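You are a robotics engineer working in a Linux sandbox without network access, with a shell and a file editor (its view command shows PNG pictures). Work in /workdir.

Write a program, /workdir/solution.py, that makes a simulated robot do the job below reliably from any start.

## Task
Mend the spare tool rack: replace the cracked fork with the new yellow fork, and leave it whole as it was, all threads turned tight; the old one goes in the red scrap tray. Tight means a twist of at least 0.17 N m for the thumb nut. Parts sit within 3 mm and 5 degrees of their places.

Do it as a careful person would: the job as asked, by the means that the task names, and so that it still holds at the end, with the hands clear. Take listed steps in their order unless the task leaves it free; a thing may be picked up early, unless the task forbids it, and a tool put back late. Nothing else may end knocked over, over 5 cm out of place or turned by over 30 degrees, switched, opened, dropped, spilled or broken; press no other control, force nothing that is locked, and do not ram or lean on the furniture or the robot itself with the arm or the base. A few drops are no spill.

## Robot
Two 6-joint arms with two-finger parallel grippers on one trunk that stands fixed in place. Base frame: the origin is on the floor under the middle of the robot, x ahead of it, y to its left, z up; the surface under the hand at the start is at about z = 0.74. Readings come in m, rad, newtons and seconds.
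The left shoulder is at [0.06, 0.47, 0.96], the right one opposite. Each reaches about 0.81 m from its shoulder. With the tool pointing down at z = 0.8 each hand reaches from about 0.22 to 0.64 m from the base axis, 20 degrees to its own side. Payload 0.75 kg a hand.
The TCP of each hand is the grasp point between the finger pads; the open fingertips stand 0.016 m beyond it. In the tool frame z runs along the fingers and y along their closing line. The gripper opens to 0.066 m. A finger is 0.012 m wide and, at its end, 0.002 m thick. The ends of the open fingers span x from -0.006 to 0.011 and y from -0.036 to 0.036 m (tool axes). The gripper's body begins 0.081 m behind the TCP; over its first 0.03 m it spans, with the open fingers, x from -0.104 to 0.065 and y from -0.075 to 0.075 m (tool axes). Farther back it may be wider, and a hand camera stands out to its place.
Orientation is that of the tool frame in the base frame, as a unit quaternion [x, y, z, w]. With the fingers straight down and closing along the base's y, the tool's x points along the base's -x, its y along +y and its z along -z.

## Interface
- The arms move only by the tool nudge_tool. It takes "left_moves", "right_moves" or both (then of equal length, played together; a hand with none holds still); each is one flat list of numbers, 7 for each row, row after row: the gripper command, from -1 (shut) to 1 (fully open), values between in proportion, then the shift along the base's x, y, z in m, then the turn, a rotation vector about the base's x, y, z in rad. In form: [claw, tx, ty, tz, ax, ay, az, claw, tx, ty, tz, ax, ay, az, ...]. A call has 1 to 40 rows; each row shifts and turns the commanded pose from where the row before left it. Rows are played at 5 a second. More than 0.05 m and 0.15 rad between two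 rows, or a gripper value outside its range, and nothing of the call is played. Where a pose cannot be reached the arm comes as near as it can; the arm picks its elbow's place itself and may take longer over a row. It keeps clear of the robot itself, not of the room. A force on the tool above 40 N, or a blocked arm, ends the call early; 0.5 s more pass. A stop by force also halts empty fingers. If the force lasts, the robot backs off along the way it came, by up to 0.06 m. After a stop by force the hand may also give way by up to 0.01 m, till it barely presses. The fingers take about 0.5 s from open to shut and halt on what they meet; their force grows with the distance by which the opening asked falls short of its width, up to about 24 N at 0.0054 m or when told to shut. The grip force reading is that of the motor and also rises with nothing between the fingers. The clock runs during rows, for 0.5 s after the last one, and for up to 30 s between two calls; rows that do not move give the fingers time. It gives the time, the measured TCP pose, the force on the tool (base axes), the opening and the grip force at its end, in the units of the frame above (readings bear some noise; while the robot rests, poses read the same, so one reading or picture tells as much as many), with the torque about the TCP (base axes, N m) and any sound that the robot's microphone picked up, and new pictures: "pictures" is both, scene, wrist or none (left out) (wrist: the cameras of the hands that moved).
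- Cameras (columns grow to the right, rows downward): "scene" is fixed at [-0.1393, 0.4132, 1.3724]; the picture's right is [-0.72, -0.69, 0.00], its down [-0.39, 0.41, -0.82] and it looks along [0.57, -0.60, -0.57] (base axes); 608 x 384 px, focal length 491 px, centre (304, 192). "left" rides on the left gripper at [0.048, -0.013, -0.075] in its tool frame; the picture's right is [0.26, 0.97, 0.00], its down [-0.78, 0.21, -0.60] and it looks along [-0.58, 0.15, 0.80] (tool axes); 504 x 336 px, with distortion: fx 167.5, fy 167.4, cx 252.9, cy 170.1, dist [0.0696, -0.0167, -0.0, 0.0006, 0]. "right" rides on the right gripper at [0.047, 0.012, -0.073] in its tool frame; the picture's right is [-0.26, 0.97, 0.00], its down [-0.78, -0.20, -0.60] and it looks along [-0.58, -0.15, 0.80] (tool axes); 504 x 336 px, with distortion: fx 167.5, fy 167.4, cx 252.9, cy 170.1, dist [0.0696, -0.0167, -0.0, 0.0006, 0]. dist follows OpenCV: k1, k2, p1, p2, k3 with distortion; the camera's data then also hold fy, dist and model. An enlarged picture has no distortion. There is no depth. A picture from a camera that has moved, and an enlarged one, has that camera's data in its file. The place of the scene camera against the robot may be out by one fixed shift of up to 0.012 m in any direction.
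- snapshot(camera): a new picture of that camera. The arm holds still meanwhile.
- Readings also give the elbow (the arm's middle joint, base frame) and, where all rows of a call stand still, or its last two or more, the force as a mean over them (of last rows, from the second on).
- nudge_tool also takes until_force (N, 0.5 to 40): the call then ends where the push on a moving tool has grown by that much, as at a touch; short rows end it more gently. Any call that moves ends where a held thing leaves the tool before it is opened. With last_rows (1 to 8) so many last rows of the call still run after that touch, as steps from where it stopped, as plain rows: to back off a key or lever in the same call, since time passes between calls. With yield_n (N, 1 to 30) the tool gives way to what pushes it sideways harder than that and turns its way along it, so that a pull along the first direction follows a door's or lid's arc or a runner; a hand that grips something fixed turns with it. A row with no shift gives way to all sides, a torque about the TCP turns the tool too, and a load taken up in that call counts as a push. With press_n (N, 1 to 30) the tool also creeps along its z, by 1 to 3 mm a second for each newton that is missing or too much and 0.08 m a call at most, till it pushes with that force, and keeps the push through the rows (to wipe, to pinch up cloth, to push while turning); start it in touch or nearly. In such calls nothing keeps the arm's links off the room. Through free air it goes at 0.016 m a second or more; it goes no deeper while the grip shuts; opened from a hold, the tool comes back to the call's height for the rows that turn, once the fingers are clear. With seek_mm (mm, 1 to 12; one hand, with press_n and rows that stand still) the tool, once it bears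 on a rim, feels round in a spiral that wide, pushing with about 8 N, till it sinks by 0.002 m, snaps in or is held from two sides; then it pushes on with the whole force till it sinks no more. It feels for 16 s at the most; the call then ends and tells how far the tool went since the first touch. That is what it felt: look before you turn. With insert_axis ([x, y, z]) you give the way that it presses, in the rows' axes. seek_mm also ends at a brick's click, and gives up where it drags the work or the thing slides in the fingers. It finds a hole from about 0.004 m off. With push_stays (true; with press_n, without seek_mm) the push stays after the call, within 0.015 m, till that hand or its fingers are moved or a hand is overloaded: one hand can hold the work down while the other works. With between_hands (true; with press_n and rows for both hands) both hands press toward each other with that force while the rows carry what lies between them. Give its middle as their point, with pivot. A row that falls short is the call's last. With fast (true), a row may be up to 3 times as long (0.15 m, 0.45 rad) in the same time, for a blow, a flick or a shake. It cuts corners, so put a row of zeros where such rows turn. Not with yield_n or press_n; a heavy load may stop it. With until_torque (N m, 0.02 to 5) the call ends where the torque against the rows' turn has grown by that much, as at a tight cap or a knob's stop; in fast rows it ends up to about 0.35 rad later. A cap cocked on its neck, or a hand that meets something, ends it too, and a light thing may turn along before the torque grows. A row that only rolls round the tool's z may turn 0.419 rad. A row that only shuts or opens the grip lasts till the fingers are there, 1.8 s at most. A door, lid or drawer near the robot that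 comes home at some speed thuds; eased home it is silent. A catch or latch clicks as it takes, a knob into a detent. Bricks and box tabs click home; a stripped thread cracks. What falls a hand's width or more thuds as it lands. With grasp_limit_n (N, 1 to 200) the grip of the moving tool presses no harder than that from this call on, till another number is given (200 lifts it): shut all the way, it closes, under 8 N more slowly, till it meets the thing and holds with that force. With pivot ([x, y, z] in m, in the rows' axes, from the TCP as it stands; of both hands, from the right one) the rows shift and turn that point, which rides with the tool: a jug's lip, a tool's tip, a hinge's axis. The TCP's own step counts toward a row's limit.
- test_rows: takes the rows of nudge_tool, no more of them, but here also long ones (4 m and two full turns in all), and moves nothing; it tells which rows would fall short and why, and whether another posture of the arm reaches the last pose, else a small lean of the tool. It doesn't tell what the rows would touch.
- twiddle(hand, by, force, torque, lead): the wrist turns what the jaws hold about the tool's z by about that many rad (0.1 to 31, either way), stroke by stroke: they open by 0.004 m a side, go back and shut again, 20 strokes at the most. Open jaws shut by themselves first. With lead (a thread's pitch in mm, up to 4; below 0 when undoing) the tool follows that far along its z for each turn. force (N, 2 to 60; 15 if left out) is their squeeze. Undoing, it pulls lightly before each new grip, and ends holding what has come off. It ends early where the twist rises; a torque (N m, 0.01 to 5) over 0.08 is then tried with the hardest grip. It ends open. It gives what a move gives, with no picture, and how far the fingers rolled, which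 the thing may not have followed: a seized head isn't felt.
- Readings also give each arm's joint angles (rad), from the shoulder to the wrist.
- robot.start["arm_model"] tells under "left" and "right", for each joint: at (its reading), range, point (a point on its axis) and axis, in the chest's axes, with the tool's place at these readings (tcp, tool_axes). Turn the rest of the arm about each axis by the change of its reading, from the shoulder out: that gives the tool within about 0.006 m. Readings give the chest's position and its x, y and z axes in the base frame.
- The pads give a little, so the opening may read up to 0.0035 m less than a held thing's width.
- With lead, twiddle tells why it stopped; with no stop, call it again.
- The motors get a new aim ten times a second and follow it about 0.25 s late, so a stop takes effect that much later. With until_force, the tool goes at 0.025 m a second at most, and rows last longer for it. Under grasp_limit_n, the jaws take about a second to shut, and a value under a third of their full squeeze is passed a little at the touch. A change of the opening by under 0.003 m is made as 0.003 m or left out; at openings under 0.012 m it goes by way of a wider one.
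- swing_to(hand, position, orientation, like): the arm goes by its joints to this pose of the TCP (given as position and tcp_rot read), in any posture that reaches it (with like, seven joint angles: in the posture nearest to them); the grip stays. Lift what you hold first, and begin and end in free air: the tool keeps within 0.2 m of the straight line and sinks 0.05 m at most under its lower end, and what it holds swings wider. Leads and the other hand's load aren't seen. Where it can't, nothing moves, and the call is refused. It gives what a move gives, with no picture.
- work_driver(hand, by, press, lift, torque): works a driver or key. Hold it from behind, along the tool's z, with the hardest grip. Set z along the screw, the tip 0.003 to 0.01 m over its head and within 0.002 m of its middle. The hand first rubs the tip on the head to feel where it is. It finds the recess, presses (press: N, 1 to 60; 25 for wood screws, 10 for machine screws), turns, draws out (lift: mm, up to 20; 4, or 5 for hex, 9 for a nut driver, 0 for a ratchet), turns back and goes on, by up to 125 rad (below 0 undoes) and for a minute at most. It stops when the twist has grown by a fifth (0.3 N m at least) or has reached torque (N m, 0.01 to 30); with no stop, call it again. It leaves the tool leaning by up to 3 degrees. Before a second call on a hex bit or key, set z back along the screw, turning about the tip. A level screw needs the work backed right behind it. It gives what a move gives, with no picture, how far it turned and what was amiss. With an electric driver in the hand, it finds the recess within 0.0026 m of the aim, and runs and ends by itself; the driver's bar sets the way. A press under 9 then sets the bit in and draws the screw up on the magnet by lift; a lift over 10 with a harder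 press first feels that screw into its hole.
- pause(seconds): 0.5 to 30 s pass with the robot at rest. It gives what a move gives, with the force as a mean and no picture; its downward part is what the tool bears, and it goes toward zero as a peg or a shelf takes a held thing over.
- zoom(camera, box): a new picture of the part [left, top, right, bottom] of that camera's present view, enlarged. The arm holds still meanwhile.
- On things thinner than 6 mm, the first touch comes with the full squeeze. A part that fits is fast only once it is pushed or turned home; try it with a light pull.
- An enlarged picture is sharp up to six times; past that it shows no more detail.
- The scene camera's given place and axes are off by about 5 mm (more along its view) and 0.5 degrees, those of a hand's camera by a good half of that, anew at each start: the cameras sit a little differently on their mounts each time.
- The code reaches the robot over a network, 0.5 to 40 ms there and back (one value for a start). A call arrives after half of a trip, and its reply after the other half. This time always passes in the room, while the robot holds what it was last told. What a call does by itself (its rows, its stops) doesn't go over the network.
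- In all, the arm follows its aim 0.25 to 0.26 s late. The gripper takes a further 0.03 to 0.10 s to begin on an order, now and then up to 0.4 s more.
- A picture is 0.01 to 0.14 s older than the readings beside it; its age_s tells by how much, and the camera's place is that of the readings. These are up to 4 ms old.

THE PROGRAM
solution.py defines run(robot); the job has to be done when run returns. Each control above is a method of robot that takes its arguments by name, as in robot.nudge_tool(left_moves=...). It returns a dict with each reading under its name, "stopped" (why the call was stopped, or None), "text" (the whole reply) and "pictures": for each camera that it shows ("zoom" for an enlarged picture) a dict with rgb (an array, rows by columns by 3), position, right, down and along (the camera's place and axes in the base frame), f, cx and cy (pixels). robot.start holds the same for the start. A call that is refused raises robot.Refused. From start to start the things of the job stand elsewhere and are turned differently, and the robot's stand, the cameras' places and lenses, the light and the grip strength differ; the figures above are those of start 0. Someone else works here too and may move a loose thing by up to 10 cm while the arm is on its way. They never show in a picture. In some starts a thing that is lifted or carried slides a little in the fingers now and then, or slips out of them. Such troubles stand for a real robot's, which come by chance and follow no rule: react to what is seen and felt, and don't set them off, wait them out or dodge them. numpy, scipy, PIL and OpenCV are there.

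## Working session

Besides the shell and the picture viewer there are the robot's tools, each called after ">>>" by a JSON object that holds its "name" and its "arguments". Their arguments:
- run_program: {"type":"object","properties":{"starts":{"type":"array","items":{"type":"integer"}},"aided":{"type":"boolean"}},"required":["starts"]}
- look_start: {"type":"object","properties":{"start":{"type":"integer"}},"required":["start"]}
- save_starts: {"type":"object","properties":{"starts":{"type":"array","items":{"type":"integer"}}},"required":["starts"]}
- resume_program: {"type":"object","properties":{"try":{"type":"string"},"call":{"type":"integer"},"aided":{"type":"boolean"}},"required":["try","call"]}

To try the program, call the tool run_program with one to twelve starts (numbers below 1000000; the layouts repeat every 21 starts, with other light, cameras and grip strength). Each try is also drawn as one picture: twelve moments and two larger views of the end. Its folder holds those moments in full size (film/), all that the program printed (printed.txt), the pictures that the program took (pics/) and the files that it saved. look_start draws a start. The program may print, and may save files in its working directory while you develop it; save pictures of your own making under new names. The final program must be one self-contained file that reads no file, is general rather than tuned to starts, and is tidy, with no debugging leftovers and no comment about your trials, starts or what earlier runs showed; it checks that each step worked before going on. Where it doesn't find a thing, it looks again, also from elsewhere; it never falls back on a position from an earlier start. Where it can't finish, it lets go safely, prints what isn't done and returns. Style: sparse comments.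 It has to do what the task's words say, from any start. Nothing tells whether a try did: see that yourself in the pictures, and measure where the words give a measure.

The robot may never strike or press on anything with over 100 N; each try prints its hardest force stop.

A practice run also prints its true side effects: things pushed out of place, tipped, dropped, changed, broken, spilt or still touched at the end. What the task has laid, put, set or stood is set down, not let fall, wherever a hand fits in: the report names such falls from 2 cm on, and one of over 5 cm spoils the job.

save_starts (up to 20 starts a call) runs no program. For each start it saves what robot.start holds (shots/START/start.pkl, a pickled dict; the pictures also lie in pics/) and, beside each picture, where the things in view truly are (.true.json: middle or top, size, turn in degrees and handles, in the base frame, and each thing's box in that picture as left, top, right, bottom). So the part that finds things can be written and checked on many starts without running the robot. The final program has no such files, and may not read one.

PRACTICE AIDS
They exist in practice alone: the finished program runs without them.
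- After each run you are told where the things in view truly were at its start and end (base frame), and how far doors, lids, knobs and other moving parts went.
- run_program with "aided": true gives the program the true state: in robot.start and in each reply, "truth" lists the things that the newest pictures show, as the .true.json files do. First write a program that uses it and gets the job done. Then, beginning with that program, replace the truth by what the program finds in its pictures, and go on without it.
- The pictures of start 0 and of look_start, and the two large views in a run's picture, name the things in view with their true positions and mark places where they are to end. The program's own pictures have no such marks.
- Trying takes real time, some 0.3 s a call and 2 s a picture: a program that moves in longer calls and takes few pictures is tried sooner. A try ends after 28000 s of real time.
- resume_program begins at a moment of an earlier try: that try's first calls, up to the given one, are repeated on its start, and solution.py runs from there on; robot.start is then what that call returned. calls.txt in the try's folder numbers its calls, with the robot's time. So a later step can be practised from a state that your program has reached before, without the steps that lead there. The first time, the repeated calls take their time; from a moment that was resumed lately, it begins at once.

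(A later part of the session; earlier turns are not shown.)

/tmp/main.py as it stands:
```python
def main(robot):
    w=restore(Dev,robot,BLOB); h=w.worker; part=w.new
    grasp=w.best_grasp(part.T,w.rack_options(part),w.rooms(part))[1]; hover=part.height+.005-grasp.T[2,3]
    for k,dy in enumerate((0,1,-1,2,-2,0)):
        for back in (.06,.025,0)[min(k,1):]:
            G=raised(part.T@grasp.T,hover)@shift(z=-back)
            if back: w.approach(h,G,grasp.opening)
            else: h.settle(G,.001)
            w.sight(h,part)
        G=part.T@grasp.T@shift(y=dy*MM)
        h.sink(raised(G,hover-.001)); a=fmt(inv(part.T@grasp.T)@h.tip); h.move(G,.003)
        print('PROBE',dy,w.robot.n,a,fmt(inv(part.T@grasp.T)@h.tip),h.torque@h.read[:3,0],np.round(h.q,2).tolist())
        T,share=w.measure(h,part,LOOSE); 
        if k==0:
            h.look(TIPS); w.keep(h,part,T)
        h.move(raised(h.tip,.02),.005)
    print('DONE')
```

```bash
cd /workdir && cat src/world.py src/plan.py
```

```text
from collections import namedtuple
from find import *
from plan import *

TABLE_AREA = (-.25, .11, -.5, .37)
# How far the hand can lean either way before one of its cameras meets the table (degrees).
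TILTS = (-30, 46)
# How far a part may be from where it is thought to be.
LOOSE, IN_HAND = spread_of(.005, .005, .003, .015, .015, .06), spread_of(.003, .001, .003, .05, .1, .03)
ON_STUD, IN_FORK = spread_of(.0003, .0003, .003, .002, .002, .002), spread_of(.008, .001, .001, .01, .03, .001)
HANGING = spread_of(.005, .005, .004, .04, .04, .001)


class Grasp(namedtuple('Grasp', 'hand T width')):
    """A hand, the pose of its fingertips on a part, and the part's width there."""

    @property
    def opening(self):
        return min(self.width + .012, OPEN)


class Part:
    def __init__(self, name, meshes, home=None, width=0., grip=(0, 0, 0), depth=0., turns=(0,)):
        self.name, self.meshes, self.home, self.width = name, meshes, home, width
        self.grip, self.depth, self.turns = shift(*grip), depth, turns
        self.T, self.mounted, self.hold, self.lie = home, home is not None, None, 0

    @property
    def height(self):
        return max(m.verts[:, 2].max() for m in self.meshes)

    @property
    def hand(self):
        return self.hold and self.hold.hand

    @property
    def pose(self):
        return self.hand.tip @ inv(self.hold.T) if self.hold else self.T

    def rest(self, lie):
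        self.lie = lie

    def items(self, T=np.eye(4)):
        return [(m, T) for m in self.meshes]

    def grasp(self, hand, tilt, azimuth=0):
        return Grasp(hand, self.grip @ tool((0, 0, 0), azimuth, tilt) @ shift(z=self.depth), self.width)


class Nut(Part):
    """A thumb nut; its frame stays level, and lie counts the quarter turns by which it has tipped over."""

    def __init__(self, y):
        super().__init__('thumb nut', [NUT], shift(0, y, FORK_H + STRIP_H), .022, depth=.002)
        self.stroke, self.tight = None, True
        self.rest(0)

    def rest(self, lie):
        self.lie, self.meshes, self.grip = lie, [NUT_SHAPES[lie]], shift(z=(.009, .0105, .0075)[lie])
        self.turns = range(0, 360, 180 if lie == 1 else 15)

    def tipping_grasps(self, hands):
        """Grasps that lean as far toward the nut's top as the table allows."""
        return [self.grasp(hand, tilt, a + 180 * (tilt > 0)) for tilt in TILTS[::-1]
                for a in ([0] if self.lie == 1 else self.turns) for hand in hands]

    def tip_up(self):
        T = self.hold.T
        T = NUT_LIES[self.lie - 1] @ inv(NUT_LIES[self.lie]) @ turn(z=-np.arctan2(-T[1, 2], -T[0, 2])) @ T
        self.hold = self.hold._replace(T=T)
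        self.rest(self.lie - 1)


class World(Rig):
    """What is known of the rack and the loose parts, in the frame of the cracked fork's station."""

    def __init__(self, robot):
        super().__init__(robot)
        self.middle, self.orange = 0., {}
        self.old = Part('cracked fork', [OLD_FORK], shift(), .064, (-.005, 0, .0045))
        self.new = Part('new fork', [FORK], shift(), .064, (-.005, 0, .0045))
        self.strip = Part('clamp strip', [STRIP], shift(0, 0, FORK_H), .062, (0, 0, .0045), 0, (0, 180))
        self.nuts = [Nut(STUD_Y), Nut(-STUD_Y)]
        self.holder = Part('tool holder', HOLDER, shift(SEAT_X), .03, (0, 0, .021), .004)
        self.tray = Part('scrap tray', TRAY)
        self.new.T, self.new.mounted = None, False
        self.parts = [self.old, self.new, self.strip, *self.nuts, self.holder, self.tray]

    def items(self, wanted):
        """The rack's fixed meshes and those of the wanted parts, with their poses."""
        out = [(m, shift(0, self.middle)) for m in (RAIL, BASE, TABLE_TOP)] + [(STUD, shift(0, y)) for y in (STUD_Y, -STUD_Y)]
        for y in self.middle + np.array([-PITCH, 0, PITCH]):
            out += station(y) if abs(y) > .01 else []
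        return out + [item for p in self.parts if p.pose is not None and wanted(p) for item in p.items(p.pose)]

    def held(self, hand):
        return [item for p in self.parts if p.hand is hand for item in p.items(inv(p.hold.T))]

    def in_hand(self, hand):
        return next((p for p in self.parts if p.hand is hand), None)

    def other(self, hand):
        return self.hands[hand is self.hands[0]]

    def room(self, hand, *skip, alone=False, other_at=None):
        parts = self.items(lambda p: p.hand is not hand and p not in skip) + [(PLATFORM, hand.base)]
        parts += [(m, shift(0, self.middle) @ L) for m, L in KEEP_OUT]
        if not alone:
            other = self.other(hand)
            q = other.q if other_at is None else other_at
            parts += [(m, other.tip_at(q)) for m in BODY_BOXES + [JAWS]] + [(FOREARM_BOX, other.base @ other.frames(q)[2])]
        return Room(parts)

    def open_room(self, hand, *skip):
        """The room once the other hand has made way, if it can."""
        return self.room(hand, *skip, alone=not self.held(self.other(hand)))

    def look(self, hand, least=.5):
        return hand.locate(self.items(lambda p: p.mounted), self.held(hand), least=least) > least

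    def around(self, hand, part):
        """Everything but the part, as the hand's camera would see it."""
        hands = [hand] + [part.hand] * (part.hand is self.other(hand))
        jaws = [(m, h.tip @ L) for h in hands for m, L in fingers(h.width)]
        return self.items(lambda p: p is not part) + [(SHADE, shift(0, self.middle))] + jaws

    def close_up(self, hand, items, margin):
        P = apply(inv(hand.tip @ hand.mount), points_of(items))
        uv = P[:, :2] / np.maximum(P[:, 2:], .02)
        pad = margin / max(P[:, 2].min(), .04)
        low, high = np.clip([uv.min(0) - pad, uv.max(0) + pad], (-1.3, -1.), (1.3, .8)) * 168 + (252, 169)
        half = np.clip(max((high - low) / (3, 2)), 50, 150) * np.array([1.5, 1])
        centre = np.clip((low + high) / 2, half, (504, 336) - half)
        return hand.look([int(v) for v in np.r_[centre - half, centre + half]])

    def measure(self, hand, part, spread, margin=.012, firm=False):
        """The part's pose by a close picture, and how well that fits; a farther pose has to fit clearly better."""
        views = [(self.close_up(hand, part.items(part.pose), margin), hand.tip @ hand.mount)]
        others, pivot = self.around(hand, part), part.hold.T if part.hold else part.grip
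        refit = lambda T, scale, *reaches: fit(views, part.items(), T, spread * scale, others, reaches, pivot)[:2]
        better = lambda old, new: new if new[1] > old[1] + .08 else old
        best = refit(part.pose, .05, 8, 4, 3)
        best = better(refit(part.pose, 1e-6, 4), best) if firm else best
        best = better(best, refit(part.pose, 1, 30, 16, 8, 4, 3))
        # The holder's rings look alike, so it is also sought at other heights and leans.
        for lean in (0, -.2, .2, -.4, .4) if part is self.holder and part.hold else ():
            if not lean or best[1] < .45:
                seeds = [part.pose @ shift(x, 0, z) @ pivot @ turn(y=lean) @ inv(pivot)
                         for x in (0, -.004, .004) for z in np.linspace(-.008, .008, 5)]
                T = max((refit(seed, 1, 12, 8, 4, 3) for seed in seeds), key=lambda found: found[1])[0]
                best = better(best, refit(T, 1, 8, 6, 4, 3))
        return best

    def travel(self, hand, T, width=None):
        for _ in range(3):
            hand.anchor()
            load = points_of(self.held(hand))
            path = self.room(hand).route(hand, T, max(hand.width, width or 0), load)
            done = hand.follow(joint_path([hand.q] + path, .016) if len(load) else path)
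            self.check_hold(hand)
            if done:
                if gap(hand.tip, T)[0] > .008:
                    hand.swing(path[-1] - hand.lag(path[-1], 0))
                if width is not None:
                    hand.grip(width)
                return
        raise Trouble(f'the {hand.name} arm is blocked')

    def check_hold(self, hand):
        for part in self.parts:
            if part.hand is hand and hand.width < .4 * part.hold.width:
                part.T, part.hold, hand.load = part.pose, None, 0.
                raise Lost(part)

    def withdraw(self, hand):
        self.travel(hand, hand.base @ stand_by(hand))

    def make_way(self, hand):
        other = self.other(hand)
        if not self.held(other) and gap(other.read, stand_by(other))[0] > .08:
            self.withdraw(other)

    def find_rack(self, hand):
        forks = [(FORK, shift(0, k * PITCH)) for k in (-1, 0, 1)]
        side, other = -hand.sign, self.other(hand)
        if other.name in self.orange:
            poses = [inv(hand.base) @ tool((x, self.middle + side * y, z), 15 * hand.sign, tilt)
                     for x, y, z, tilt in ((-.18, .05, .18, 30), (-.22, .1, .17, 40), (-.17, .12, .2, 20), (-.26, .03, .15, 50))]
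        else:
            poses = [tool((x, side * y, z), 0, tilt) for x, y, z, tilt in
                     ((.29, .13, 1.06, 28), (.25, .25, 1.09, 20), (.3, 0, 1.06, 35), (.24, .13, 1.1, 15), (.3, .35, 1.08, 35))]
        calibrated = False
        for q in [hand.solve(T @ inv(TIP)) for T in poses]:
            if q[2] < LIMITS[2, 0] or not hand.swing(q):
                continue
            calibrated = calibrated or hand.calibrate()
            if not calibrated:
                continue
            view, best = hand.look(FULL), (.55, None)
            C, jaws = hand.read @ TIP @ hand.mount, [(m, hand.read @ TIP @ L) for m, L in fingers(hand.width)]
            for score, T in candidates(view, C, forks, RAIL_Z, (.15, .75, -.5, .5), np.radians(np.arange(-72, 73, 4)), jaws):
                if score > .12:
                    G, share, _ = fit([(view, C)], rack_parts(), T, spread_of(*[.02] * 3, *[.06] * 3), jaws, (24, 16, 10, 6, 3))
                    best = max(best, (share, G), key=first)
            if best[1] is None:
                continue
            reds = np.array([redness(view, C, best[1] @ L) for _, L in forks])
            if np.isnan(reds).any() or reds.max() < np.median(reds) + .12:
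                continue
            self.middle = (1 - reds.argmax()) * PITCH
            hand.base = inv(level(best[1], RAIL_Z) @ shift(0, -self.middle))
            seen = hand.base @ best[1] @ shift(0, -self.middle)
            if hand.locate(self.items(lambda p: p.mounted), view=view, guess=seen) > .55:
                self.orange[hand.name] = (reds.max() + np.median(reds)) / 2
                if other.name not in self.orange:
                    other.base = hand.base
                return True
        hand.swing(hand.solve(stand_by(hand)))
        return False

    def survey(self, hand, count):
        """Look at the rack from those postures in which the hand's pose is the least certain."""
        room = self.room(hand)
        poses = [tool((-.05, self.middle, 0), a * hand.sign, tilt) @ turn(z=roll) @ shift(z=-back)
                 for a in (-25, 15, 55) for tilt, back in ((12, .15), (35, .16), (58, .14)) for roll in (-1.2, 0, 1.2)]
        poses = [T for T in poses if room.rate(hand, [T], OPEN) >= 1 and room.clearance(hand, hand.joints(T), OPEN) > .03]
        for _ in range(min(count, len(poses))):
            doubts = [hand.doubt(hand.solve(inv(hand.base) @ T @ inv(TIP)) - hand.x[6:12]) for T in poses]
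            T = poses.pop(int(np.argmax(doubts)))
            if hand.joints(T) is not None:
                self.travel(hand, T)
                self.look(hand, .6)

    def spot(self, hand, part, view):
        """Look for a loose part on the table in a picture."""
        C, others = hand.tip @ hand.mount, self.around(hand, part)
        yaws = np.radians(np.arange(0, 360 / len(part.turns), 5)) if part not in self.nuts else [0.]
        hiding = [item for item in others if item[0] is not TABLE_TOP]
        best = 1.15, None
        for score, T in candidates(view, C, part.items(), TABLE_Z, TABLE_AREA, yaws, hiding):
            if score < .3:
                break
            G, share, _ = fit([(view, C)], part.items(), T, spread_of(.008, .008, .002, .01, .01, .08), others, (10, 6, 3))
            self.note(f'spot {score:.2f} {share:.2f}', hand, hand.tip, part)
            if part in (self.old, self.new) and (redness(view, C, G) > self.orange[hand.name]) != (part is self.old):
                continue
            best = max(best, (score + share * (share > .4), G), key=first)
        if best[1] is not None:
            part.T = level(best[1], TABLE_Z)
        return best[1] is not None

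    def look_for(self, hands, part, place):
        """Look for a part from above a place on the table."""
        rooms = {hand: self.open_room(hand) for hand in hands}
        for tilt, azimuth, hand in product((0, 10, 20, 30, 40), (0, 30, 60), hands):
            T = tool((*place, TABLE_Z), azimuth * hand.sign, tilt) @ shift(z=-.22 / np.cos(np.radians(tilt)))
            if rooms[hand].rate(hand, [T], OPEN) > .7:
                self.make_way(hand)
                self.travel(hand, T, None if self.held(hand) else OPEN)
                return self.spot(hand, part, hand.look(FULL))
        return False

    def search(self, hands, part):
        """Look over the table, at the last known place first, until a loose part is found."""
        near = np.array([-.17, self.middle]) if part.T is None else part.T[:2, 3]
        places, part.T = [np.clip(near, (-.19, -.42), (0, .3))], None
        part.rest(0)
        for xs, y0 in (((-.17, -.04), -.36), ((-.22, -.1, .02), -.28)):
            grid = [(x, y + self.middle) for x in xs for y in np.arange(y0, .33, .16) if x < -.09 or abs(y) > .16]
            places += sorted(grid, key=lambda p: np.linalg.norm(p - near))
        for place in places:
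            for again in range(4):
                if not self.look_for(hands, part, place):
                    break
                place, moved = part.T[:2, 3], np.linalg.norm(part.T[:2, 3] - place)
                if again and moved < .015:
                    if part in self.nuts:
                        self.examine(hands, part)
                    return
        raise Gone(f'the {part.name} is not to be seen')

    def examine(self, hands, nut):
        """Tell from close pictures whether a nut stands, lies on its side or lies on its head."""
        guesses, seen = [(0, 0), (2, 0)] + [(1, a) for a in np.radians(np.arange(0, 360, 20))], {}
        for tilt, azimuth, hand in product((35, 20, 5), (0, 45, -45, 90, -90), hands):
            T = tool(nut.T[:3, 3], azimuth * hand.sign, tilt) @ shift(z=-.055)
            if len(seen) < 3 and azimuth * hand.sign not in seen and self.open_room(hand).rate(hand, [T], OPEN) > .3:
                self.make_way(hand)
                self.travel(hand, T, None if self.held(hand) else OPEN)
                place = shift(*self.measure(hand, nut, LOOSE)[0][:2, 3], TABLE_Z)
                view, others = self.close_up(hand, nut.items(place), .012), self.around(hand, nut)
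                seen[azimuth * hand.sign] = [match_nut(view, hand.tip @ hand.mount, place @ turn(z=yaw), lie, others)
                                             for lie, yaw in guesses]
        if seen:
            best = np.argmax([sum(found[k][0] for found in seen.values()) for k in range(len(guesses))])
            nut.T = level(max((found[best] for found in seen.values()), key=first)[1], TABLE_Z)
            nut.rest(guesses[best][0])
            self.note(f'true lie {nut.lie}', hand, hand.tip, nut)


class Gone(Trouble):
    pass


class Lost(Trouble):
    def __init__(self, part):
        super().__init__(f'the {part.name} is not where it should be')
        self.part = part


def stand_by(hand):
    return tool((.26, -.36 * hand.sign, 1.07), 0, 10)


def off_the_table(G):
    """The fingertips' pose, pitched back to a lean that the table allows."""
    tilt = np.degrees(np.arctan2(-G[2, 0], -G[2, 2]))
    return G @ turn(y=np.radians(tilt - np.clip(tilt, *TILTS)))


def level(T, z):
    return shift(*T[:2, 3], z) @ turn(z=np.arctan2(T[1, 0], T[0, 0]))
from itertools import cycle, islice, product
from eye import *


def shell(mesh, step=.018):
    """Points on the surface of a mesh's bounding box."""
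    low, high = mesh.verts.min(0), mesh.verts.max(0)
    P = np.stack(np.meshgrid(*[np.linspace(a, b, int((b - a) / step) + 2) for a, b in zip(low, high)]), -1).reshape(-1, 3)
    return P[((P == low) | (P == high)).any(1)]


def points_of(parts):
    return np.concatenate([np.zeros((0, 3))] + [apply(L, shell(m)) for m, L in parts])


BODY_BOXES = [box(*size, UNKNOWN) for size in ((-25, 31, -75, 75, -124, -97), (-115, -25, -24, 24, -166, -108),
                                                (31, 62, -26, 26, -116, -86), (-35, 35, -35, 35, -250, -124))]
BODY = np.concatenate([shell(m, step) for m, step in zip(BODY_BOXES, (.016, .02, .012, .03))])
JAWS, FOREARM_BOX = box(-26, 25, -50, 50, -97, 0, UNKNOWN), box(-30, 330, -35, 35, -35, 35, UNKNOWN)
FINGER_POINTS = np.concatenate([shell(box(*size, UNKNOWN), step) for size, step in (
    ((-10, 7, 1, 9, -15.1, -15), .016), ((-16, 10, 3, 16, -30.1, -30), .016), ((-26, 25, 4, 27, -97, -54), .022))])
# The instruction board behind the rack and the neighbouring job to its right.
KEEP_OUT = [(box(0, 100, -220, 220, -130, 350, UNKNOWN), shift(.076) @ turn(y=.48)),
            (box(55, 200, -220, 220, -105, -40, UNKNOWN), np.eye(4)),
            (box(-250, 300, -900, -470, -105, 30, UNKNOWN), np.eye(4))]
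PLATFORM = box(-300, 185, -800, 800, 0, 835, UNKNOWN)


class Room:
    """Obstacles as boxes, and an arm's distance from them."""

    def __init__(self, parts):
        low, high = (np.array([f(m.verts, axis=0) for m, _ in parts]) for f in (np.min, np.max))
        back = np.array([inv(L) for _, L in parts])
        self.axes = back[:, :3, :3].reshape(-1, 3).T.astype(np.float32)
        self.offset = (back[:, :3, 3] - (low + high) / 2).ravel().astype(np.float32)
        self.half = ((high - low) / 2).ravel().astype(np.float32)

    def distance(self, P):
        d = (np.abs(P.astype(np.float32) @ self.axes + self.offset) - self.half).reshape(len(P), -1, 3)
        outside = np.maximum(d, 0)
        square = np.einsum('ijk,ijk->ij', outside, outside).min(1, initial=1)
        return np.sqrt(square) if square.all() else np.sqrt(square) + np.minimum(d.max(2).min(1), 0)

    def clearance(self, hand, q, width, extra=()):
        """Least distance of the hand, its forearm and extra points of the hand from the obstacles."""
        T, F = hand.tip_at(q), hand.frames(q)
        jaw = FINGER_POINTS + (0, width / 2, 0)
        P = apply(T, np.concatenate([jaw, jaw * (1, -1, 1), BODY, np.reshape(extra, (-1, 3))]))
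        forearm = apply(T @ inv(F[5] @ shift(HAND) @ WRIST_TO_TOOL @ TIP), np.linspace(F[2][:3, 3], F[3][:3, 3], 8))
        d = self.distance(np.concatenate([P, forearm]))
        return min(2 * d[:2 * len(jaw)].min(), d[2 * len(jaw):-8].min(), d[-8:].min() - .04)

    def rate(self, hand, poses, width):
        """Above 0 if the hand can take all these poses; 1 if it does so with ease."""
        score = 1.
        for T in poses:
            q = hand.joints(T)
            if q is None:
                return 0.
            score = min(score, (q[2] - LIMITS[2, 0]) / .2, (q - LIMITS[:, 0]).min() / .2, (LIMITS[:, 1] - q).min() / .2,
                        (self.clearance(hand, q, width) - .003) / .01)
            if score <= 0:
                return 0.
        return score

    def route(self, hand, T, width, extra=()):
        """Joint path to T that keeps clear of the obstacles."""
        goal = hand.path([T])[0]
        tips = np.array([(x, y * (width / 2 + .002), 0) for x in (-.005, .005) for y in (-1, 1)])
        extra = np.concatenate([tips, np.reshape(extra, (-1, 3))])
        ends = [(q, self.clearance(hand, q, width, extra) - .001) for q in (hand.q, goal)]
        need = lambda q: min(.015, *[room + .15 * np.linalg.norm((q - end) * LEVERS) for end, room in ends])
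        best = -.008, None
        for poses in detours(hand.tip, T):
            path = joint_path([q for q in (hand.q, *map(hand.joints, poses), goal) if q is not None])
            spare = 1.
            for q in path:
                spare = min(spare, self.clearance(hand, q, width, extra) - need(q))
                if spare <= best[0]:
                    break
            if spare >= 0:
                return path
            best = max(best, (spare, path), key=first)
        if best[1] is None:
            raise Trouble('there is no free way')
        return best[1]


def detours(start, goal):
    """Poses to go by: first higher ones nearer to the robot, then any."""
    lift = lambda A, x, z: shift(min(x - A[0, 3], 0), 0, max(z - A[2, 3], 0)) @ A
    for x, z in [(1, -1)] + [(x, z) for z in (-.06, -.02, .03, .08, .13, .18) for x in (1, -.16, -.21)]:
        legs = [[lift(A, 1, z), A @ shift(z=-.05), lift(A, x, -1) if x < 0 else shift(-.04) @ A] for A in (start, goal)]
        for A, B in product(*legs):
            yield A, lift(A, x, z), lift(B, x, z), B
    for near, far, last in np.random.default_rng(0).uniform((-.1, -.1, 0), (.05, .1, .15), (500, 3, 3)):
        yield shift(*near / 2) @ start, shift(*2 * far) @ between(start, goal, .5), shift(*last / 2) @ goal


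def joint_path(stops, step=.025):
    path = []
    for a, b in zip(stops, stops[1:]):
        length = max(np.linalg.norm((b - a) * LEVERS), abs(b - a).max() * step / .12)
        if length > 1e-4:
            path += list(np.linspace(a, b, int(length / step) + 2)[1:])
    return path or stops[-1:]
```

```bash
cd /workdir && cat src/arm.py src/eye.py src/model.py src/main.py src/main_dev.py src/dev.py src/head.py mk.sh res.py
```

```text
import numpy as np
from scipy.spatial.transform import Rotation as Rot
from vis import *

UPPER, FOREARM, HAND = np.array([.06, 0, .3]), .3, .1997
LIMITS = np.array([[-3.0, 3.0], [-1.75, 1.17], [.5, 3.0], [-2.9, 2.9], [.15, 2.12], [-3.0, 3.0]])
STIFFNESS = np.array([43, 265, 227, 78, 37, 10.4])
LEVERS = np.array([.55, .55, .4, .2, .2, .05])
WRIST_TO_TOOL = turn(y=np.pi / 2)
OPEN = .066


class Trouble(Exception):
    pass


def between(A, B, t):
    v = Rot.from_matrix(B[:3, :3] @ A[:3, :3].T).as_rotvec()
    return pose(turn(*t * v)[:3, :3] @ A[:3, :3], A[:3, 3] + t * (B[:3, 3] - A[:3, 3]))


def gap(A, B):
    d = untwist(inv(A) @ B)
    return np.linalg.norm(d[:3]), np.linalg.norm(d[3:])


class Chain:
    def __init__(self, name):
        self.name, self.sign = name, -1 if name == 'left' else 1
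        self.shoulder = np.array([.06, -.47 * self.sign, .96])

    def frames(self, q):
        s = self.sign
        steps = [turn(y=q[1]), shift(*UPPER) @ turn(y=q[2] - np.pi / 2), shift(FOREARM) @ turn(x=s * q[3]),
                 turn(y=q[4]), turn(x=s * q[5])]
        out = [pose(None, self.shoulder) @ turn(z=s * q[0])]
        for step in steps:
            out.append(out[-1] @ step)
        return out

    def fk(self, q):
        return self.frames(q)[-1] @ shift(HAND) @ WRIST_TO_TOOL

    def torques(self, q, force, reach=HAND):
        """Joint torques of a force (base axes) that acts this far from the wrist."""
        F, s = self.frames(q), self.sign
        axes = [s * F[0][:3, 2], F[1][:3, 1], F[2][:3, 1], s * F[3][:3, 0], F[4][:3, 1], s * F[5][:3, 0]]
        return (np.cross(apply(F[5], (reach, 0, 0)) - np.array(F)[:, :3, 3], force) * axes).sum(1)

    def solve(self, T):
        v = T[:3, 3] - HAND * T[:3, 2] - self.shoulder
        upper, offset = np.linalg.norm(UPPER), np.arctan2(UPPER[0], UPPER[2])
        bend = np.arccos(np.clip((v @ v - upper ** 2 - FOREARM ** 2) / (2 * upper * FOREARM), -1, 1))
        rise = np.arctan2(v[2], np.hypot(*v[:2])) \
            + np.arctan2(FOREARM * np.sin(bend), upper + FOREARM * np.cos(bend))
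        waist, lean, elbow = np.arctan2(v[1], v[0]), np.pi / 2 - rise - offset, bend + offset
        A = (inv(turn(z=waist) @ turn(y=lean + elbow - np.pi / 2)) @ T @ inv(WRIST_TO_TOOL))[:3, :3]
        return np.array([self.sign * waist, lean, elbow, self.sign * np.arctan2(A[1, 0], -A[2, 0]),
                         np.arccos(np.clip(A[0, 0], -1, 1)), self.sign * np.arctan2(A[0, 1], A[0, 2])])


class Arm(Chain):
    """Steers an arm by its joints, making up for their sag and friction."""

    def __init__(self, rig, name):
        super().__init__(name)
        self.rig, self.claw, self.load = rig, 1., 0.
        self.trim = np.zeros((2, 6))
        self.note(rig.robot.start)
        self.cmd, self.nudges = self.q.copy(), 0

    def note(self, reply):
        get = lambda key: reply[f'{self.name}_{key}']
        self.read = pose(Rot.from_quat(get('tcp_rot')).as_matrix(), get('position'))
        self.q, self.width, self.force = self.solve(self.read), get('width'), np.array(get('ft_force'))
        self.torque = np.array(get('torque'))

    def lag(self, q, way):
        """How far each joint stays beyond its command when it goes up (1), down (-1) or stands (0)."""
        lever = self.torques(q, (0, 0, -1), .1)
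        middle = MM * (np.array([0, -2, 7, 0, 0, 0]) + np.array([0, 53, 0, 60, 30, 0]) * lever)
        half = MM * (np.array([2.3, 5, 9, 4, 5.5, 4.5]) + np.array([0, 30, 0, 0, 0, 0]) * abs(lever))
        weight = self.torques(q, (0, 0, -self.load)) / STIFFNESS
        return middle + weight - way * half + (1 + way) / 2 * self.trim[0] + (1 - way) / 2 * self.trim[1]

    def swing(self, q):
        """Go to q by the joints; False if the robot refuses, as it does close to the other hand."""
        T = self.fk(q)
        try:
            self.rig.call('swing_to', hand=self.name, position=T[:3, 3].tolist(), like=np.insert(q, 2, 0).tolist(),
                          orientation=Rot.from_matrix(T[:3, :3]).as_quat().tolist())
        except Trouble:
            return False
        self.cmd, self.nudges = q.copy(), 0
        return True

    def anchor(self):
        """Give the command afresh, since small errors add up from one nudge to the next."""
        if self.nudges > 4:
            self.swing(self.cmd)

    def play(self, steps, **options):
        """Play (joint command, opening) steps; False if the robot stopped early."""
        rows, last = [], self.fk(self.cmd)
        for q, width in steps:
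            T = self.fk(q)
            d, a = T[:3, 3] - last[:3, 3], Rot.from_matrix(T[:3, :3] @ last[:3, :3].T).as_rotvec()
            n = int(max(np.linalg.norm(d) / .048, np.linalg.norm(a) / .145)) + 1
            self.claw = self.claw if width is None else float(np.clip(2 * width / OPEN - 1, -1, 1))
            rows += [([self.claw, *np.round(d / n, 7), *np.round(a / n, 7)], q)] * n
            last = T
        for k in range(0, len(rows), 40):
            flat = [float(x) for row, _ in rows[k:k + 40] for x in row]
            reply = self.rig.call('nudge_tool', **{self.name + '_moves': flat}, pictures='none', **options)
            self.cmd, self.nudges = rows[k:k + 40][-1][1].copy(), self.nudges + 1
            if reply['stopped']:
                print(f'{self.name} hand: {reply["stopped"]}')
                self.cmd = self.q.copy()
                self.swing(self.q - self.lag(self.q, 0))
                return False
        return True

    def steps(self, path, force=(0, 0, 0), slack=.0003):
        """Commands that take the joints along a path, and the way each joint last went."""
        out, q, way = [], self.q, np.zeros(6)
        for k, aim in enumerate(path):
            ahead = path[min(k + 2, len(path) - 1)] - q
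            new = np.where((abs(ahead) * LEVERS > slack) | (way * ahead > 0), np.sign(ahead), 0)
            push = self.torques(aim, force) / STIFFNESS
            if k == 0:
                out.append((q - self.lag(q, new) + push, None))
            way, q = new, np.where(new * (aim - q) > 0, aim, q)
            out.append((q - self.lag(q, way) + push, None))
        return out, way

    def follow(self, path, rest=2, learn=0., force=(0, 0, 0), slack=.0003, width=None, **options):
        steps, way = self.steps(path, force, slack)
        first = [] if width is None else [(self.cmd, width)]
        done = self.play(first + steps + steps[-1:] * rest, **options)
        if done:
            miss = np.clip(self.q - path[-1], -.01, .01)
            self.trim = np.clip(self.trim + learn * miss * [way > 0, way < 0], -.018, .018)
        return done

    def grip(self, width, **options):
        self.play([(self.cmd, width)], **options)
        return self.width

    def relax(self):
        self.play([(self.q - self.lag(self.q, 0), None)])
from arm import *
from model import *

FULL, WIDE, TIPS = (20, 0, 484, 309), (60, 10, 444, 266), (170, 90, 340, 203)
TIP = shift(.003, 0, .016)
# What the motors' readings may be off by: the rack's pose, the joints' zeros, their give, and a local rest.
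DOUBT = np.array([.02, .02, .006, .005, .005, .06] + [.03] * 6 + [.01, .05, .03, .03] + [.0006] * 3 + [.002] * 3)


def tool(p, azimuth=0, tilt=0):
    """Pose of the fingertips at p, the hand leaning by tilt toward -x turned by azimuth (degrees)."""
    return pose(None, p) @ turn(z=np.radians(azimuth)) @ turn(y=np.pi - np.radians(tilt))


class Hand(Arm):
    """An arm that learns from its camera where its fingertips truly are in the rack's frame."""

    def __init__(self, rig, name):
        super().__init__(rig, name)
        self.camera = inv(self.read) @ View(rig.robot.start['pictures'][name]).T
        self.mount, self.base = inv(TIP) @ self.camera, np.eye(4)
        self.x, self.P, self.seen_at = np.zeros(len(DOUBT)), np.diag(DOUBT ** 2), self.q

    def tip_at(self, q, x=None):
        x = self.x if x is None else x
        give = np.r_[0, x[12:16], 0] * self.torques(q, (0, 0, -1), .1)
        return twist(x[:6]) @ self.base @ self.fk(q + x[6:12] + give) @ TIP @ twist(x[16:] * self.nearness(q))

    def nearness(self, q):
        return np.exp(-np.sum(np.square(q - self.seen_at)) / .3)

    @property
    def tip(self):
        return self.tip_at(self.q)

    def joints(self, T):
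        """The joint readings that put the fingertips at T, or None."""
        aim = inv(twist(self.x[:6]) @ self.base)
        exact = self.solve(aim @ T @ inv(TIP))
        if exact[2] < LIMITS[2, 0] - .05:
            return None
        q = exact - self.x[6:12]
        for _ in range(2):
            q = q + exact - self.solve(aim @ self.tip_at(q) @ inv(TIP))
        return q if (q > LIMITS[:, 0]).all() and (q < LIMITS[:, 1]).all() else None

    def path(self, poses):
        out = [self.joints(T) for T in poses]
        if any(q is None for q in out):
            raise Trouble('a pose is out of reach')
        return out

    def line(self, T, step=.02, start=None):
        start = self.tip if start is None else start
        d, a = gap(start, T)
        n = int(max(d / step, a / (6 * step))) + 1
        return [between(start, T, (k + 1) / n) for k in range(n)]

    def move(self, T, step=.02, **options):
        return self.follow(self.path(self.line(T, step)), **options)

    def settle(self, T, tolerance=.0008, point=(0, 0, 0), tries=6):
        """Move to T in free air until a point of the hand is within the tolerance."""
        miss = lambda: np.linalg.norm(apply(self.tip, point) - apply(T, point))
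        for _ in range(tries):
            self.anchor()
            if miss() < tolerance and gap(self.tip, T)[1] < 15 * tolerance:
                break
            self.move(T, .006 if miss() < .03 else .02, learn=.35 if miss() < .03 else 0, slack=tolerance / 2)
        return miss()

    def sink(self, T, tolerance=.0007):
        """Come down onto T in free air, so that the joints can go on downward without turning back."""
        for _ in range(4):
            self.move(raised(T, .005), .004, learn=.2)
            self.anchor()
            self.move(T, .003, learn=.4)
            if np.linalg.norm((self.tip - T)[:3, 3] * (1, 1, .3)) < tolerance:
                break

    def look(self, box=WIDE):
        view = View(self.rig.robot.zoom(camera=self.name, box=list(box))['pictures']['zoom'])
        self.read = view.T @ inv(self.camera)
        self.q = self.solve(self.read)
        return view

    def calibrate(self):
        view, parts = self.look(TIPS), fingers(self.width)
        along = self.mount[:3, 2]
        for seed in (0, .006, -.006, .012, -.012):
            K, share, _ = fit([(view, self.mount)], parts, pose(None, seed * along), spread_of(*[.005] * 3, *[.003] * 3),
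                              reaches=(36, 24, 12, 6, 3, 3), pivot=self.mount)
            if share > .8:
                self.mount = inv(K) @ self.mount
                return True
        return False

    def jacobian(self, q):
        back = inv(self.tip_at(q))
        return np.array([untwist(back @ self.tip_at(q, self.x + 1e-5 * e)) / 1e-5 for e in np.eye(len(DOUBT))]).T

    def doubt(self, q):
        J = self.jacobian(q)
        return np.sqrt(np.diag(J @ self.P @ J.T) @ [1, 1, 1, .01, .01, .01])

    def locate(self, parts, held=(), view=None, least=.55, guess=None):
        """Correct the hand's own pose by a picture of the rack; returns how well the picture fitted."""
        view = view or self.look()
        keep = np.r_[np.ones(16), np.full(6, .9 * self.nearness(self.q))]
        self.x, self.P = self.x * keep, self.P * np.outer(keep, keep) + np.diag((1 - keep ** 2) * DOUBT ** 2)
        self.seen_at = self.q
        T, J = self.tip, self.jacobian(self.q)
        S = J @ self.P @ J.T
        others = [(m, T @ L) for m, L in fingers(self.width) + list(held)]
        for reaches in [(10, 5, 3)] * int(guess is not None or self.doubt(self.q) < .003) + [(30, 20, 12, 6, 3), (50, 36, 24, 16, 10, 6, 3)]:
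            G, share, left = fit([(view, T @ self.mount)], parts, np.eye(4), S, others, reaches, T, guess)
            if share > least:
                gain = self.P @ J.T @ np.linalg.inv(S)
                self.x = self.x + gain @ untwist(inv(T) @ inv(G) @ T)
                self.P = self.P - gain @ (S - left) @ gain.T
                break
        return share


class Rig:
    def __init__(self, robot):
        self.robot = robot
        self.hands = [Hand(self, name) for name in ('left', 'right')]

    def call(self, control, **arguments):
        try:
            reply = getattr(self.robot, control)(**arguments)
        except self.robot.Refused as refusal:
            raise Trouble(f'the robot refuses: {refusal}') from None
        for hand in self.hands:
            hand.note(reply)
        return reply
from vis import *

# Rack frame: origin between the studs of the middle fork on the rail's top, x to the back, z up.
PITCH, STUD_Y, SEAT_X, TABLE_Z, RAIL_Z = .1085, .022, -.057, -.105, .845
FORK_H, STRIP_H, FLAT, KNOB_Z = .009, .008, .0215, .0776


def fork_mesh(look):
    arc = [(-57 + 19 * np.cos(a), 19 * np.sin(a)) for a in np.linspace(np.pi / 2, .39, 6)]
    half = [(25, 32), (-62, 31.9), (-80, 31.4), (-98, 30.3), (-99.7, 28.5), (-99.7, 24), (-98, 22.3),
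            (-74.5, 16.1), (-62, 18.9)] + arc + [(-28, 6.1)]
    return prism(half + [(x, -y) for x, y in half[::-1]], 0, 9, look)


FORK, OLD_FORK = fork_mesh(YELLOW), fork_mesh(ORANGE)
STRIP = box(-9, 9, -31, 31, 0, 8, DARK, .7)
NUT = lathe([(7, 0), (7, 4), (11, 4.01), (11, 14)], BRASS, .7)
# From the nut's own frame to a level one on the table, as it stands, lies on its side or lies on its head.
NUT_LIES = [shift(z=h) @ turn(y=k * np.pi / 2) @ shift(z=-.009) for k, h in enumerate((.009, .0105, .005))]
NUT_SHAPES = [Mesh(apply(L, NUT.verts) / MM, NUT.faces, BRASS, NUT.trust) for L in NUT_LIES]
STUD = lathe([(3, 0), (3, 26.5), (2, 28)], STEEL, 0, 10)
RAIL = box(-33, 25, -154, 154, -99, 0, WHITE, .3)
BASE = box(-37.5, 32, -179, 179, -105, -99, DARK, .3)
HOLDER = [lathe([(15.4, 12), (8.6, 60)], STEEL, .3),
          lathe([(23, 9), (23, 12)], STEEL, .3),
          lathe([(18, -2), (18, 9)], STEEL, 0),
          lathe([(23, -5), (23, -2)], STEEL, 0),
          lathe([(12, -15), (12, -5)], STEEL, 0),
          lathe([(8, 60.5), (7.8, 64.6), (4, 64.61), (4, 74.5), (5.7, 76), (5.7, 79.3), (4, 81.6)], DARK, .5, 12),
          lathe([(17, -42), (17, -20)], DARK, .3),
          lathe([(5, -75), (5, -42)], BRASS, 0, 8)]
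SHADE = box(25, 74, -200, 200, -105, -15, DARK, 0)
TABLE_TOP = box(-250, 60, -700, 350, -200, -105, TABLE, 0)
TRAY = [box(-79, 79, -61, 61, 0, 2, RED), box(-79, -75, -61, 61, 0, 25, RED), box(75, 79, -61, 61, 0, 25, RED),
        box(-79, 79, -61, -57, 0, 25, RED), box(-79, 79, 57, 61, 0, 25, RED)]


def station(y, fork=FORK, strip=True, nuts=(-1, 1), holder=True):
    parts = [(STUD, shift(0, y + s * STUD_Y)) for s in (-1, 1) if s not in nuts]
    parts += [(NUT, shift(0, y + s * STUD_Y, FORK_H + STRIP_H)) for s in nuts]
    parts += [(fork, shift(0, y))] if fork else []
    parts += [(STRIP, shift(0, y, FORK_H))] if strip else []
    return parts + ([(m, shift(SEAT_X, y)) for m in HOLDER] if holder else [])


def rack_parts(**middle):
    return station(0, **middle) + station(PITCH) + station(-PITCH) + [(m, np.eye(4)) for m in (RAIL, BASE, TABLE_TOP)]


def finger_meshes(s):
    flip = lambda ring: [(x, s * y, z) for x, y, z in ring[::s]]
    tip = loft([flip([(-13.1, 3, -14), (13.4, 3, -14), (13.4, 15.9, -14), (-6, 14, -14)]),
                flip([(-2.1, 0, 15.9), (7.7, 0, 16), (7.7, 1.95, 16), (-2.1, 1.95, 15.9)])], FINGER)
    neck = [(-12.5, 3.3, -13), (13, 3.3, -13), (13, 15, -13), (-25, 6, -50), (17, 6, -38), (17, 27, -38), (-20, 25, -50)]
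    root = [(-22, 6, -50), (-22, 26, -50)] + [(x, y, z) for x, z in ((18, -35), (28, -42), (28, -52), (20, -82), (-16, -82))
                                              for y in (4, 27)]
    return [tip] + [hull(flip(part), FINGER, 0) for part in (neck, root)]


FINGERS = {s: finger_meshes(s) for s in (-1, 1)}


def fingers(width):
    return [(m, shift(-.003, s * width / 2, -.016)) for s in (-1, 1) for m in FINGERS[s]]
from job import *


def run(robot):
    job = Job(robot)
    try:
        job.mend()
    except Exception as trouble:
        print(f'Giving up: {trouble}')
        job.give_up()
    print('Not done: ' + '; '.join(job.undone()) if job.undone() else 'The rack is mended.')
def main(robot):
    w=Dev(Spy(robot)); w.rack=truerack(robot)
    try: w.mend()
    except Exception as e:
        print(traceback.format_exc()); why=repr(e); w.give_up(); print('FAILED',why,w.undone(),w.robot.n,w.robot.t)
    else: print('DONE',w.undone(),w.robot.n,w.robot.t)
class Dev(Job):
    def note(self,what,hand,G,part):
        s='%3d %5.0f %-9s %s w%.1f'%(self.robot.n,self.robot.t,what,off(hand,G),hand.width*1000)
        if what.split()[0] in TRUE and getattr(self,'rack',None) is not None:
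            self.robot.snapshot(camera=hand.name); c={'cracked fork':(-.018,0,.0045),'new fork':(-.018,0,.0045),'clamp strip':(0,0,.004),'thumb nut':(0,0,.007),'tool holder':(0,0,.004)}[part.name]
            P=part.pose@shift(*c); s+=' | %s | %s'%(fmt(P),tru(self,{'new fork':'yellow fork'}.get(part.name,part.name),P[:3,3],.03))
        print(s)
    def persist(self,step,*a):
        t=time.process_time(); name=step.__name__+'_'+'_'.join(getattr(x,'name','').split(' ')[0] for x in a[:1])
        print('=== %s call %d t %.0f'%(name,self.robot.n,self.robot.t)); dump(self,'%d_%s'%(self.robot.n,name)); super().persist(step,*a)
    def keep(self,hand,part=None,T=None):
        items=self.items(lambda p:p is not part)+(part.items(T) if part else [])+[(m,hand.tip@L) for m,L in fingers(hand.width)]
        CAMS[self.robot.n]=(hand.tip@hand.mount,[(REG[id(m)],L) for m,L in items],hand.tip); pickle.dump(CAMS,open('cams.pkl','wb'))
    def spot(self,hand,part,view):
        ok=super().spot(hand,part,view); print('    spot',self.robot.n,part.name,ok and fmt(part.T)); self.keep(hand); return ok
    def measure(self,hand,part,*a,**k):
        T,share=super().measure(hand,part,*a,**k); self.keep(hand,part,T); print('    measure',self.robot.n,part.name,'%.2f'%share,fmt(inv(part.pose@part.grip)@T@part.grip)); return T,share
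    def look(self,hand,least=.5):
        T=hand.tip; share=hand.locate(self.items(lambda p: p.mounted), self.held(hand), least=least); self.keep(hand); print('    look',self.robot.n,'%.2f'%share,off(hand,T)); return share>least
CAMS={}; REG={id(eval(k)):k for k in 'NUT_SHAPES[0] NUT_SHAPES[1] NUT_SHAPES[2] FORK OLD_FORK STRIP NUT STUD RAIL BASE TABLE_TOP'.split()+['HOLDER[%d]'%i for i in range(len(HOLDER))]+['TRAY[%d]'%i for i in range(5)]+['FINGERS[%d][%d]'%(s,i) for s in(-1,1) for i in range(3)]}
TRUE={'held','lies','pulled','out','parked','down','over','probe','seat','true'}
import builtins, traceback
LOG=[]
def print(*a,**k):
    s=' '.join(str(x) for x in a); LOG.append(s); open('log.txt','a').write(s+'\n')
def run(robot):
    t=time.process_time()
    try: main(robot)
    except Exception as e: print(traceback.format_exc()); LOG.append(repr(e))
    builtins.print(LOG[-1][:200],'| cpu',int(time.process_time()-t))
def _wrap():
    follow,play,swing=Arm.follow,Arm.play,Arm.swing
    def rec(**k): pickle.dump(k,open('servo.pkl','ab'))
    def f(self,path,*a,**k): self._aim=(np.array(path),k); r=follow(self,path,*a,**k); self._aim=None; return r
    def p(self,steps,**k):
        q0,c0,tr=self.q.copy(),self.cmd.copy(),self.trim.copy(); r=play(self,steps,**k)
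        rec(n=self.rig.robot.n,t=self.rig.robot.t,name=self.name,q0=q0,c0=c0,trim=tr,steps=np.array([s[0] for s in steps]),q=self.q.copy(),cmd=self.cmd.copy(),aim=getattr(self,'_aim',None),ok=r,load=self.load,force=self.force,width=self.width,text=self.rig.robot.last['text'][:300],tip=self.tip); return r
    def s(self,q):
        q0,c0=self.q.copy(),self.cmd.copy(); r=swing(self,q); rec(n=self.rig.robot.n,t=self.rig.robot.t,name=self.name,q0=q0,c0=c0,q=self.q.copy(),cmd=self.cmd.copy(),swing=True); return r
    Arm.follow,Arm.play,Arm.swing=f,p,s
_wrap()
import base64, pickle, time, zlib
np.set_printoptions(precision=1, suppress=True, linewidth=170)
def fmt(T):
    v=untwist(T); return '%s %s'%(v[:3]*1000, np.degrees(v[3:]))
def off(a,T):
    return '%s %s'%((a.tip[:3,3]-T[:3,3])*1000, np.degrees(untwist(a.tip@inv(T))[3:]))
class Spy:
    def __init__(self,robot,n=0):
        self.r,self.start,self.Refused,self.n,self.t,self.truth=robot,robot.start,robot.Refused,n,0,{}
        self.last=robot.start
    def __getattr__(self,k):
        def f(**a):
            self.n+=1; r=getattr(self.r,k)(**a); self.t=r.get('time_s',self.t); self.last=r
            if 'sound' in r['text'] or 'heard' in r['text']: print('   SOUND',self.n,[l for l in r['text'].split('\n') if 'sound' in l or 'heard' in l])
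            return r
        return f
def truerack(robot):
    f=[t for t in robot.start.get('truth',[]) if t['name']=='cracked fork']
    return pose(None,f[0]['centre'])@turn(z=np.radians(f[0]['yaw']-90))@shift(.018,0,-.004) if f else None
def tru(w,name,near=None,r=.05):
    out=[]
    if getattr(w,'rack',None) is None: return out
    for t in w.robot.last.get('truth',[]):
        if 'centre' not in t: continue
        c=apply(inv(w.rack),t['centre'])
        if name in t['name'] and (near is None or np.linalg.norm(c[:2]-near[:2])<r):
            out.append('%s yaw %.0f tilt %s'%(c*1000,(t['yaw']-np.degrees(np.arctan2(w.rack[1,0],w.rack[0,0]))-90+180)%360-180,t['tilt']))
    return out
PLAIN=(int,float,bool,str,np.ndarray,np.generic,tuple,dict,type(None))
def dump(w,name=None):
    objs=[w]+w.hands+w.parts
    ix=lambda v:[i for i,x in enumerate(objs) if x is v][0]
    def enc(o): return {k:(('@',ix(v)) if any(v is x for x in objs) else ('G',ix(v.hand),v.T,v.width) if isinstance(v,Grasp) else v) for k,v in o.__dict__.items() if k not in ('_aim','reply','grip','home','width','depth','turns','height') and (isinstance(v,PLAIN) or any(v is x for x in objs))}
    pickle.dump((w.robot.n,[enc(o) for o in objs]),open('ck_%s.pkl'%(name or w.robot.n),'wb'))
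def restore(cls,robot,blob):
    n,st=pickle.loads(zlib.decompress(base64.b64decode(blob)))
    spy=Spy(robot,n); fake=dict(robot.start); z=dict(rgb=np.zeros((8,8,3),np.uint8),f=1,cx=1,cy=1,right=[1,0,0],down=[0,1,0],along=[0,0,1],position=[0,0,0])
    fake['pictures']={'left':z,'right':z}
    if 'left_position' not in fake: fake.update(robot.pause(seconds=.5)); fake['pictures']={'left':z,'right':z}; spy.n+=1
    spy.start=fake; w=cls(spy); objs=[w]+w.hands+w.parts
    for o,d in zip(objs,st):
        for k,v in d.items():
            tag=v[0] if isinstance(v,tuple) and v and isinstance(v[0],str) else None
            setattr(o,k,objs[v[1]] if tag=='@' else Grasp(objs[v[1]],*v[2:]) if tag=='G' else v)
    for h in w.hands: h.note(fake)
    for n in w.nuts: n.rest(n.lie)
    for h in w.hands: h.swing(h.q-h.lag(h.q,0))
    return w
python3 build.py vis model arm eye find plan world job head src/dev.py ${1:-/tmp/main.py} && python3 -c "import solution"
import sys,glob,base64,zlib,os,pickle
d=glob.glob(f'runs/{sys.argv[1]}*')[0]; raw=open(f'{d}/ck_{sys.argv[2]}.pkl','rb').read()
print(os.path.basename(d),'call',pickle.loads(raw)[0])
open('/tmp/blob.py','w').write('BLOB="%s"\n'%base64.b64encode(zlib.compress(raw)).decode())
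os.system('python3 build.py vis model arm eye find plan world job head src/dev.py /tmp/blob.py /tmp/main.py && python3 -c "import solution"')
```

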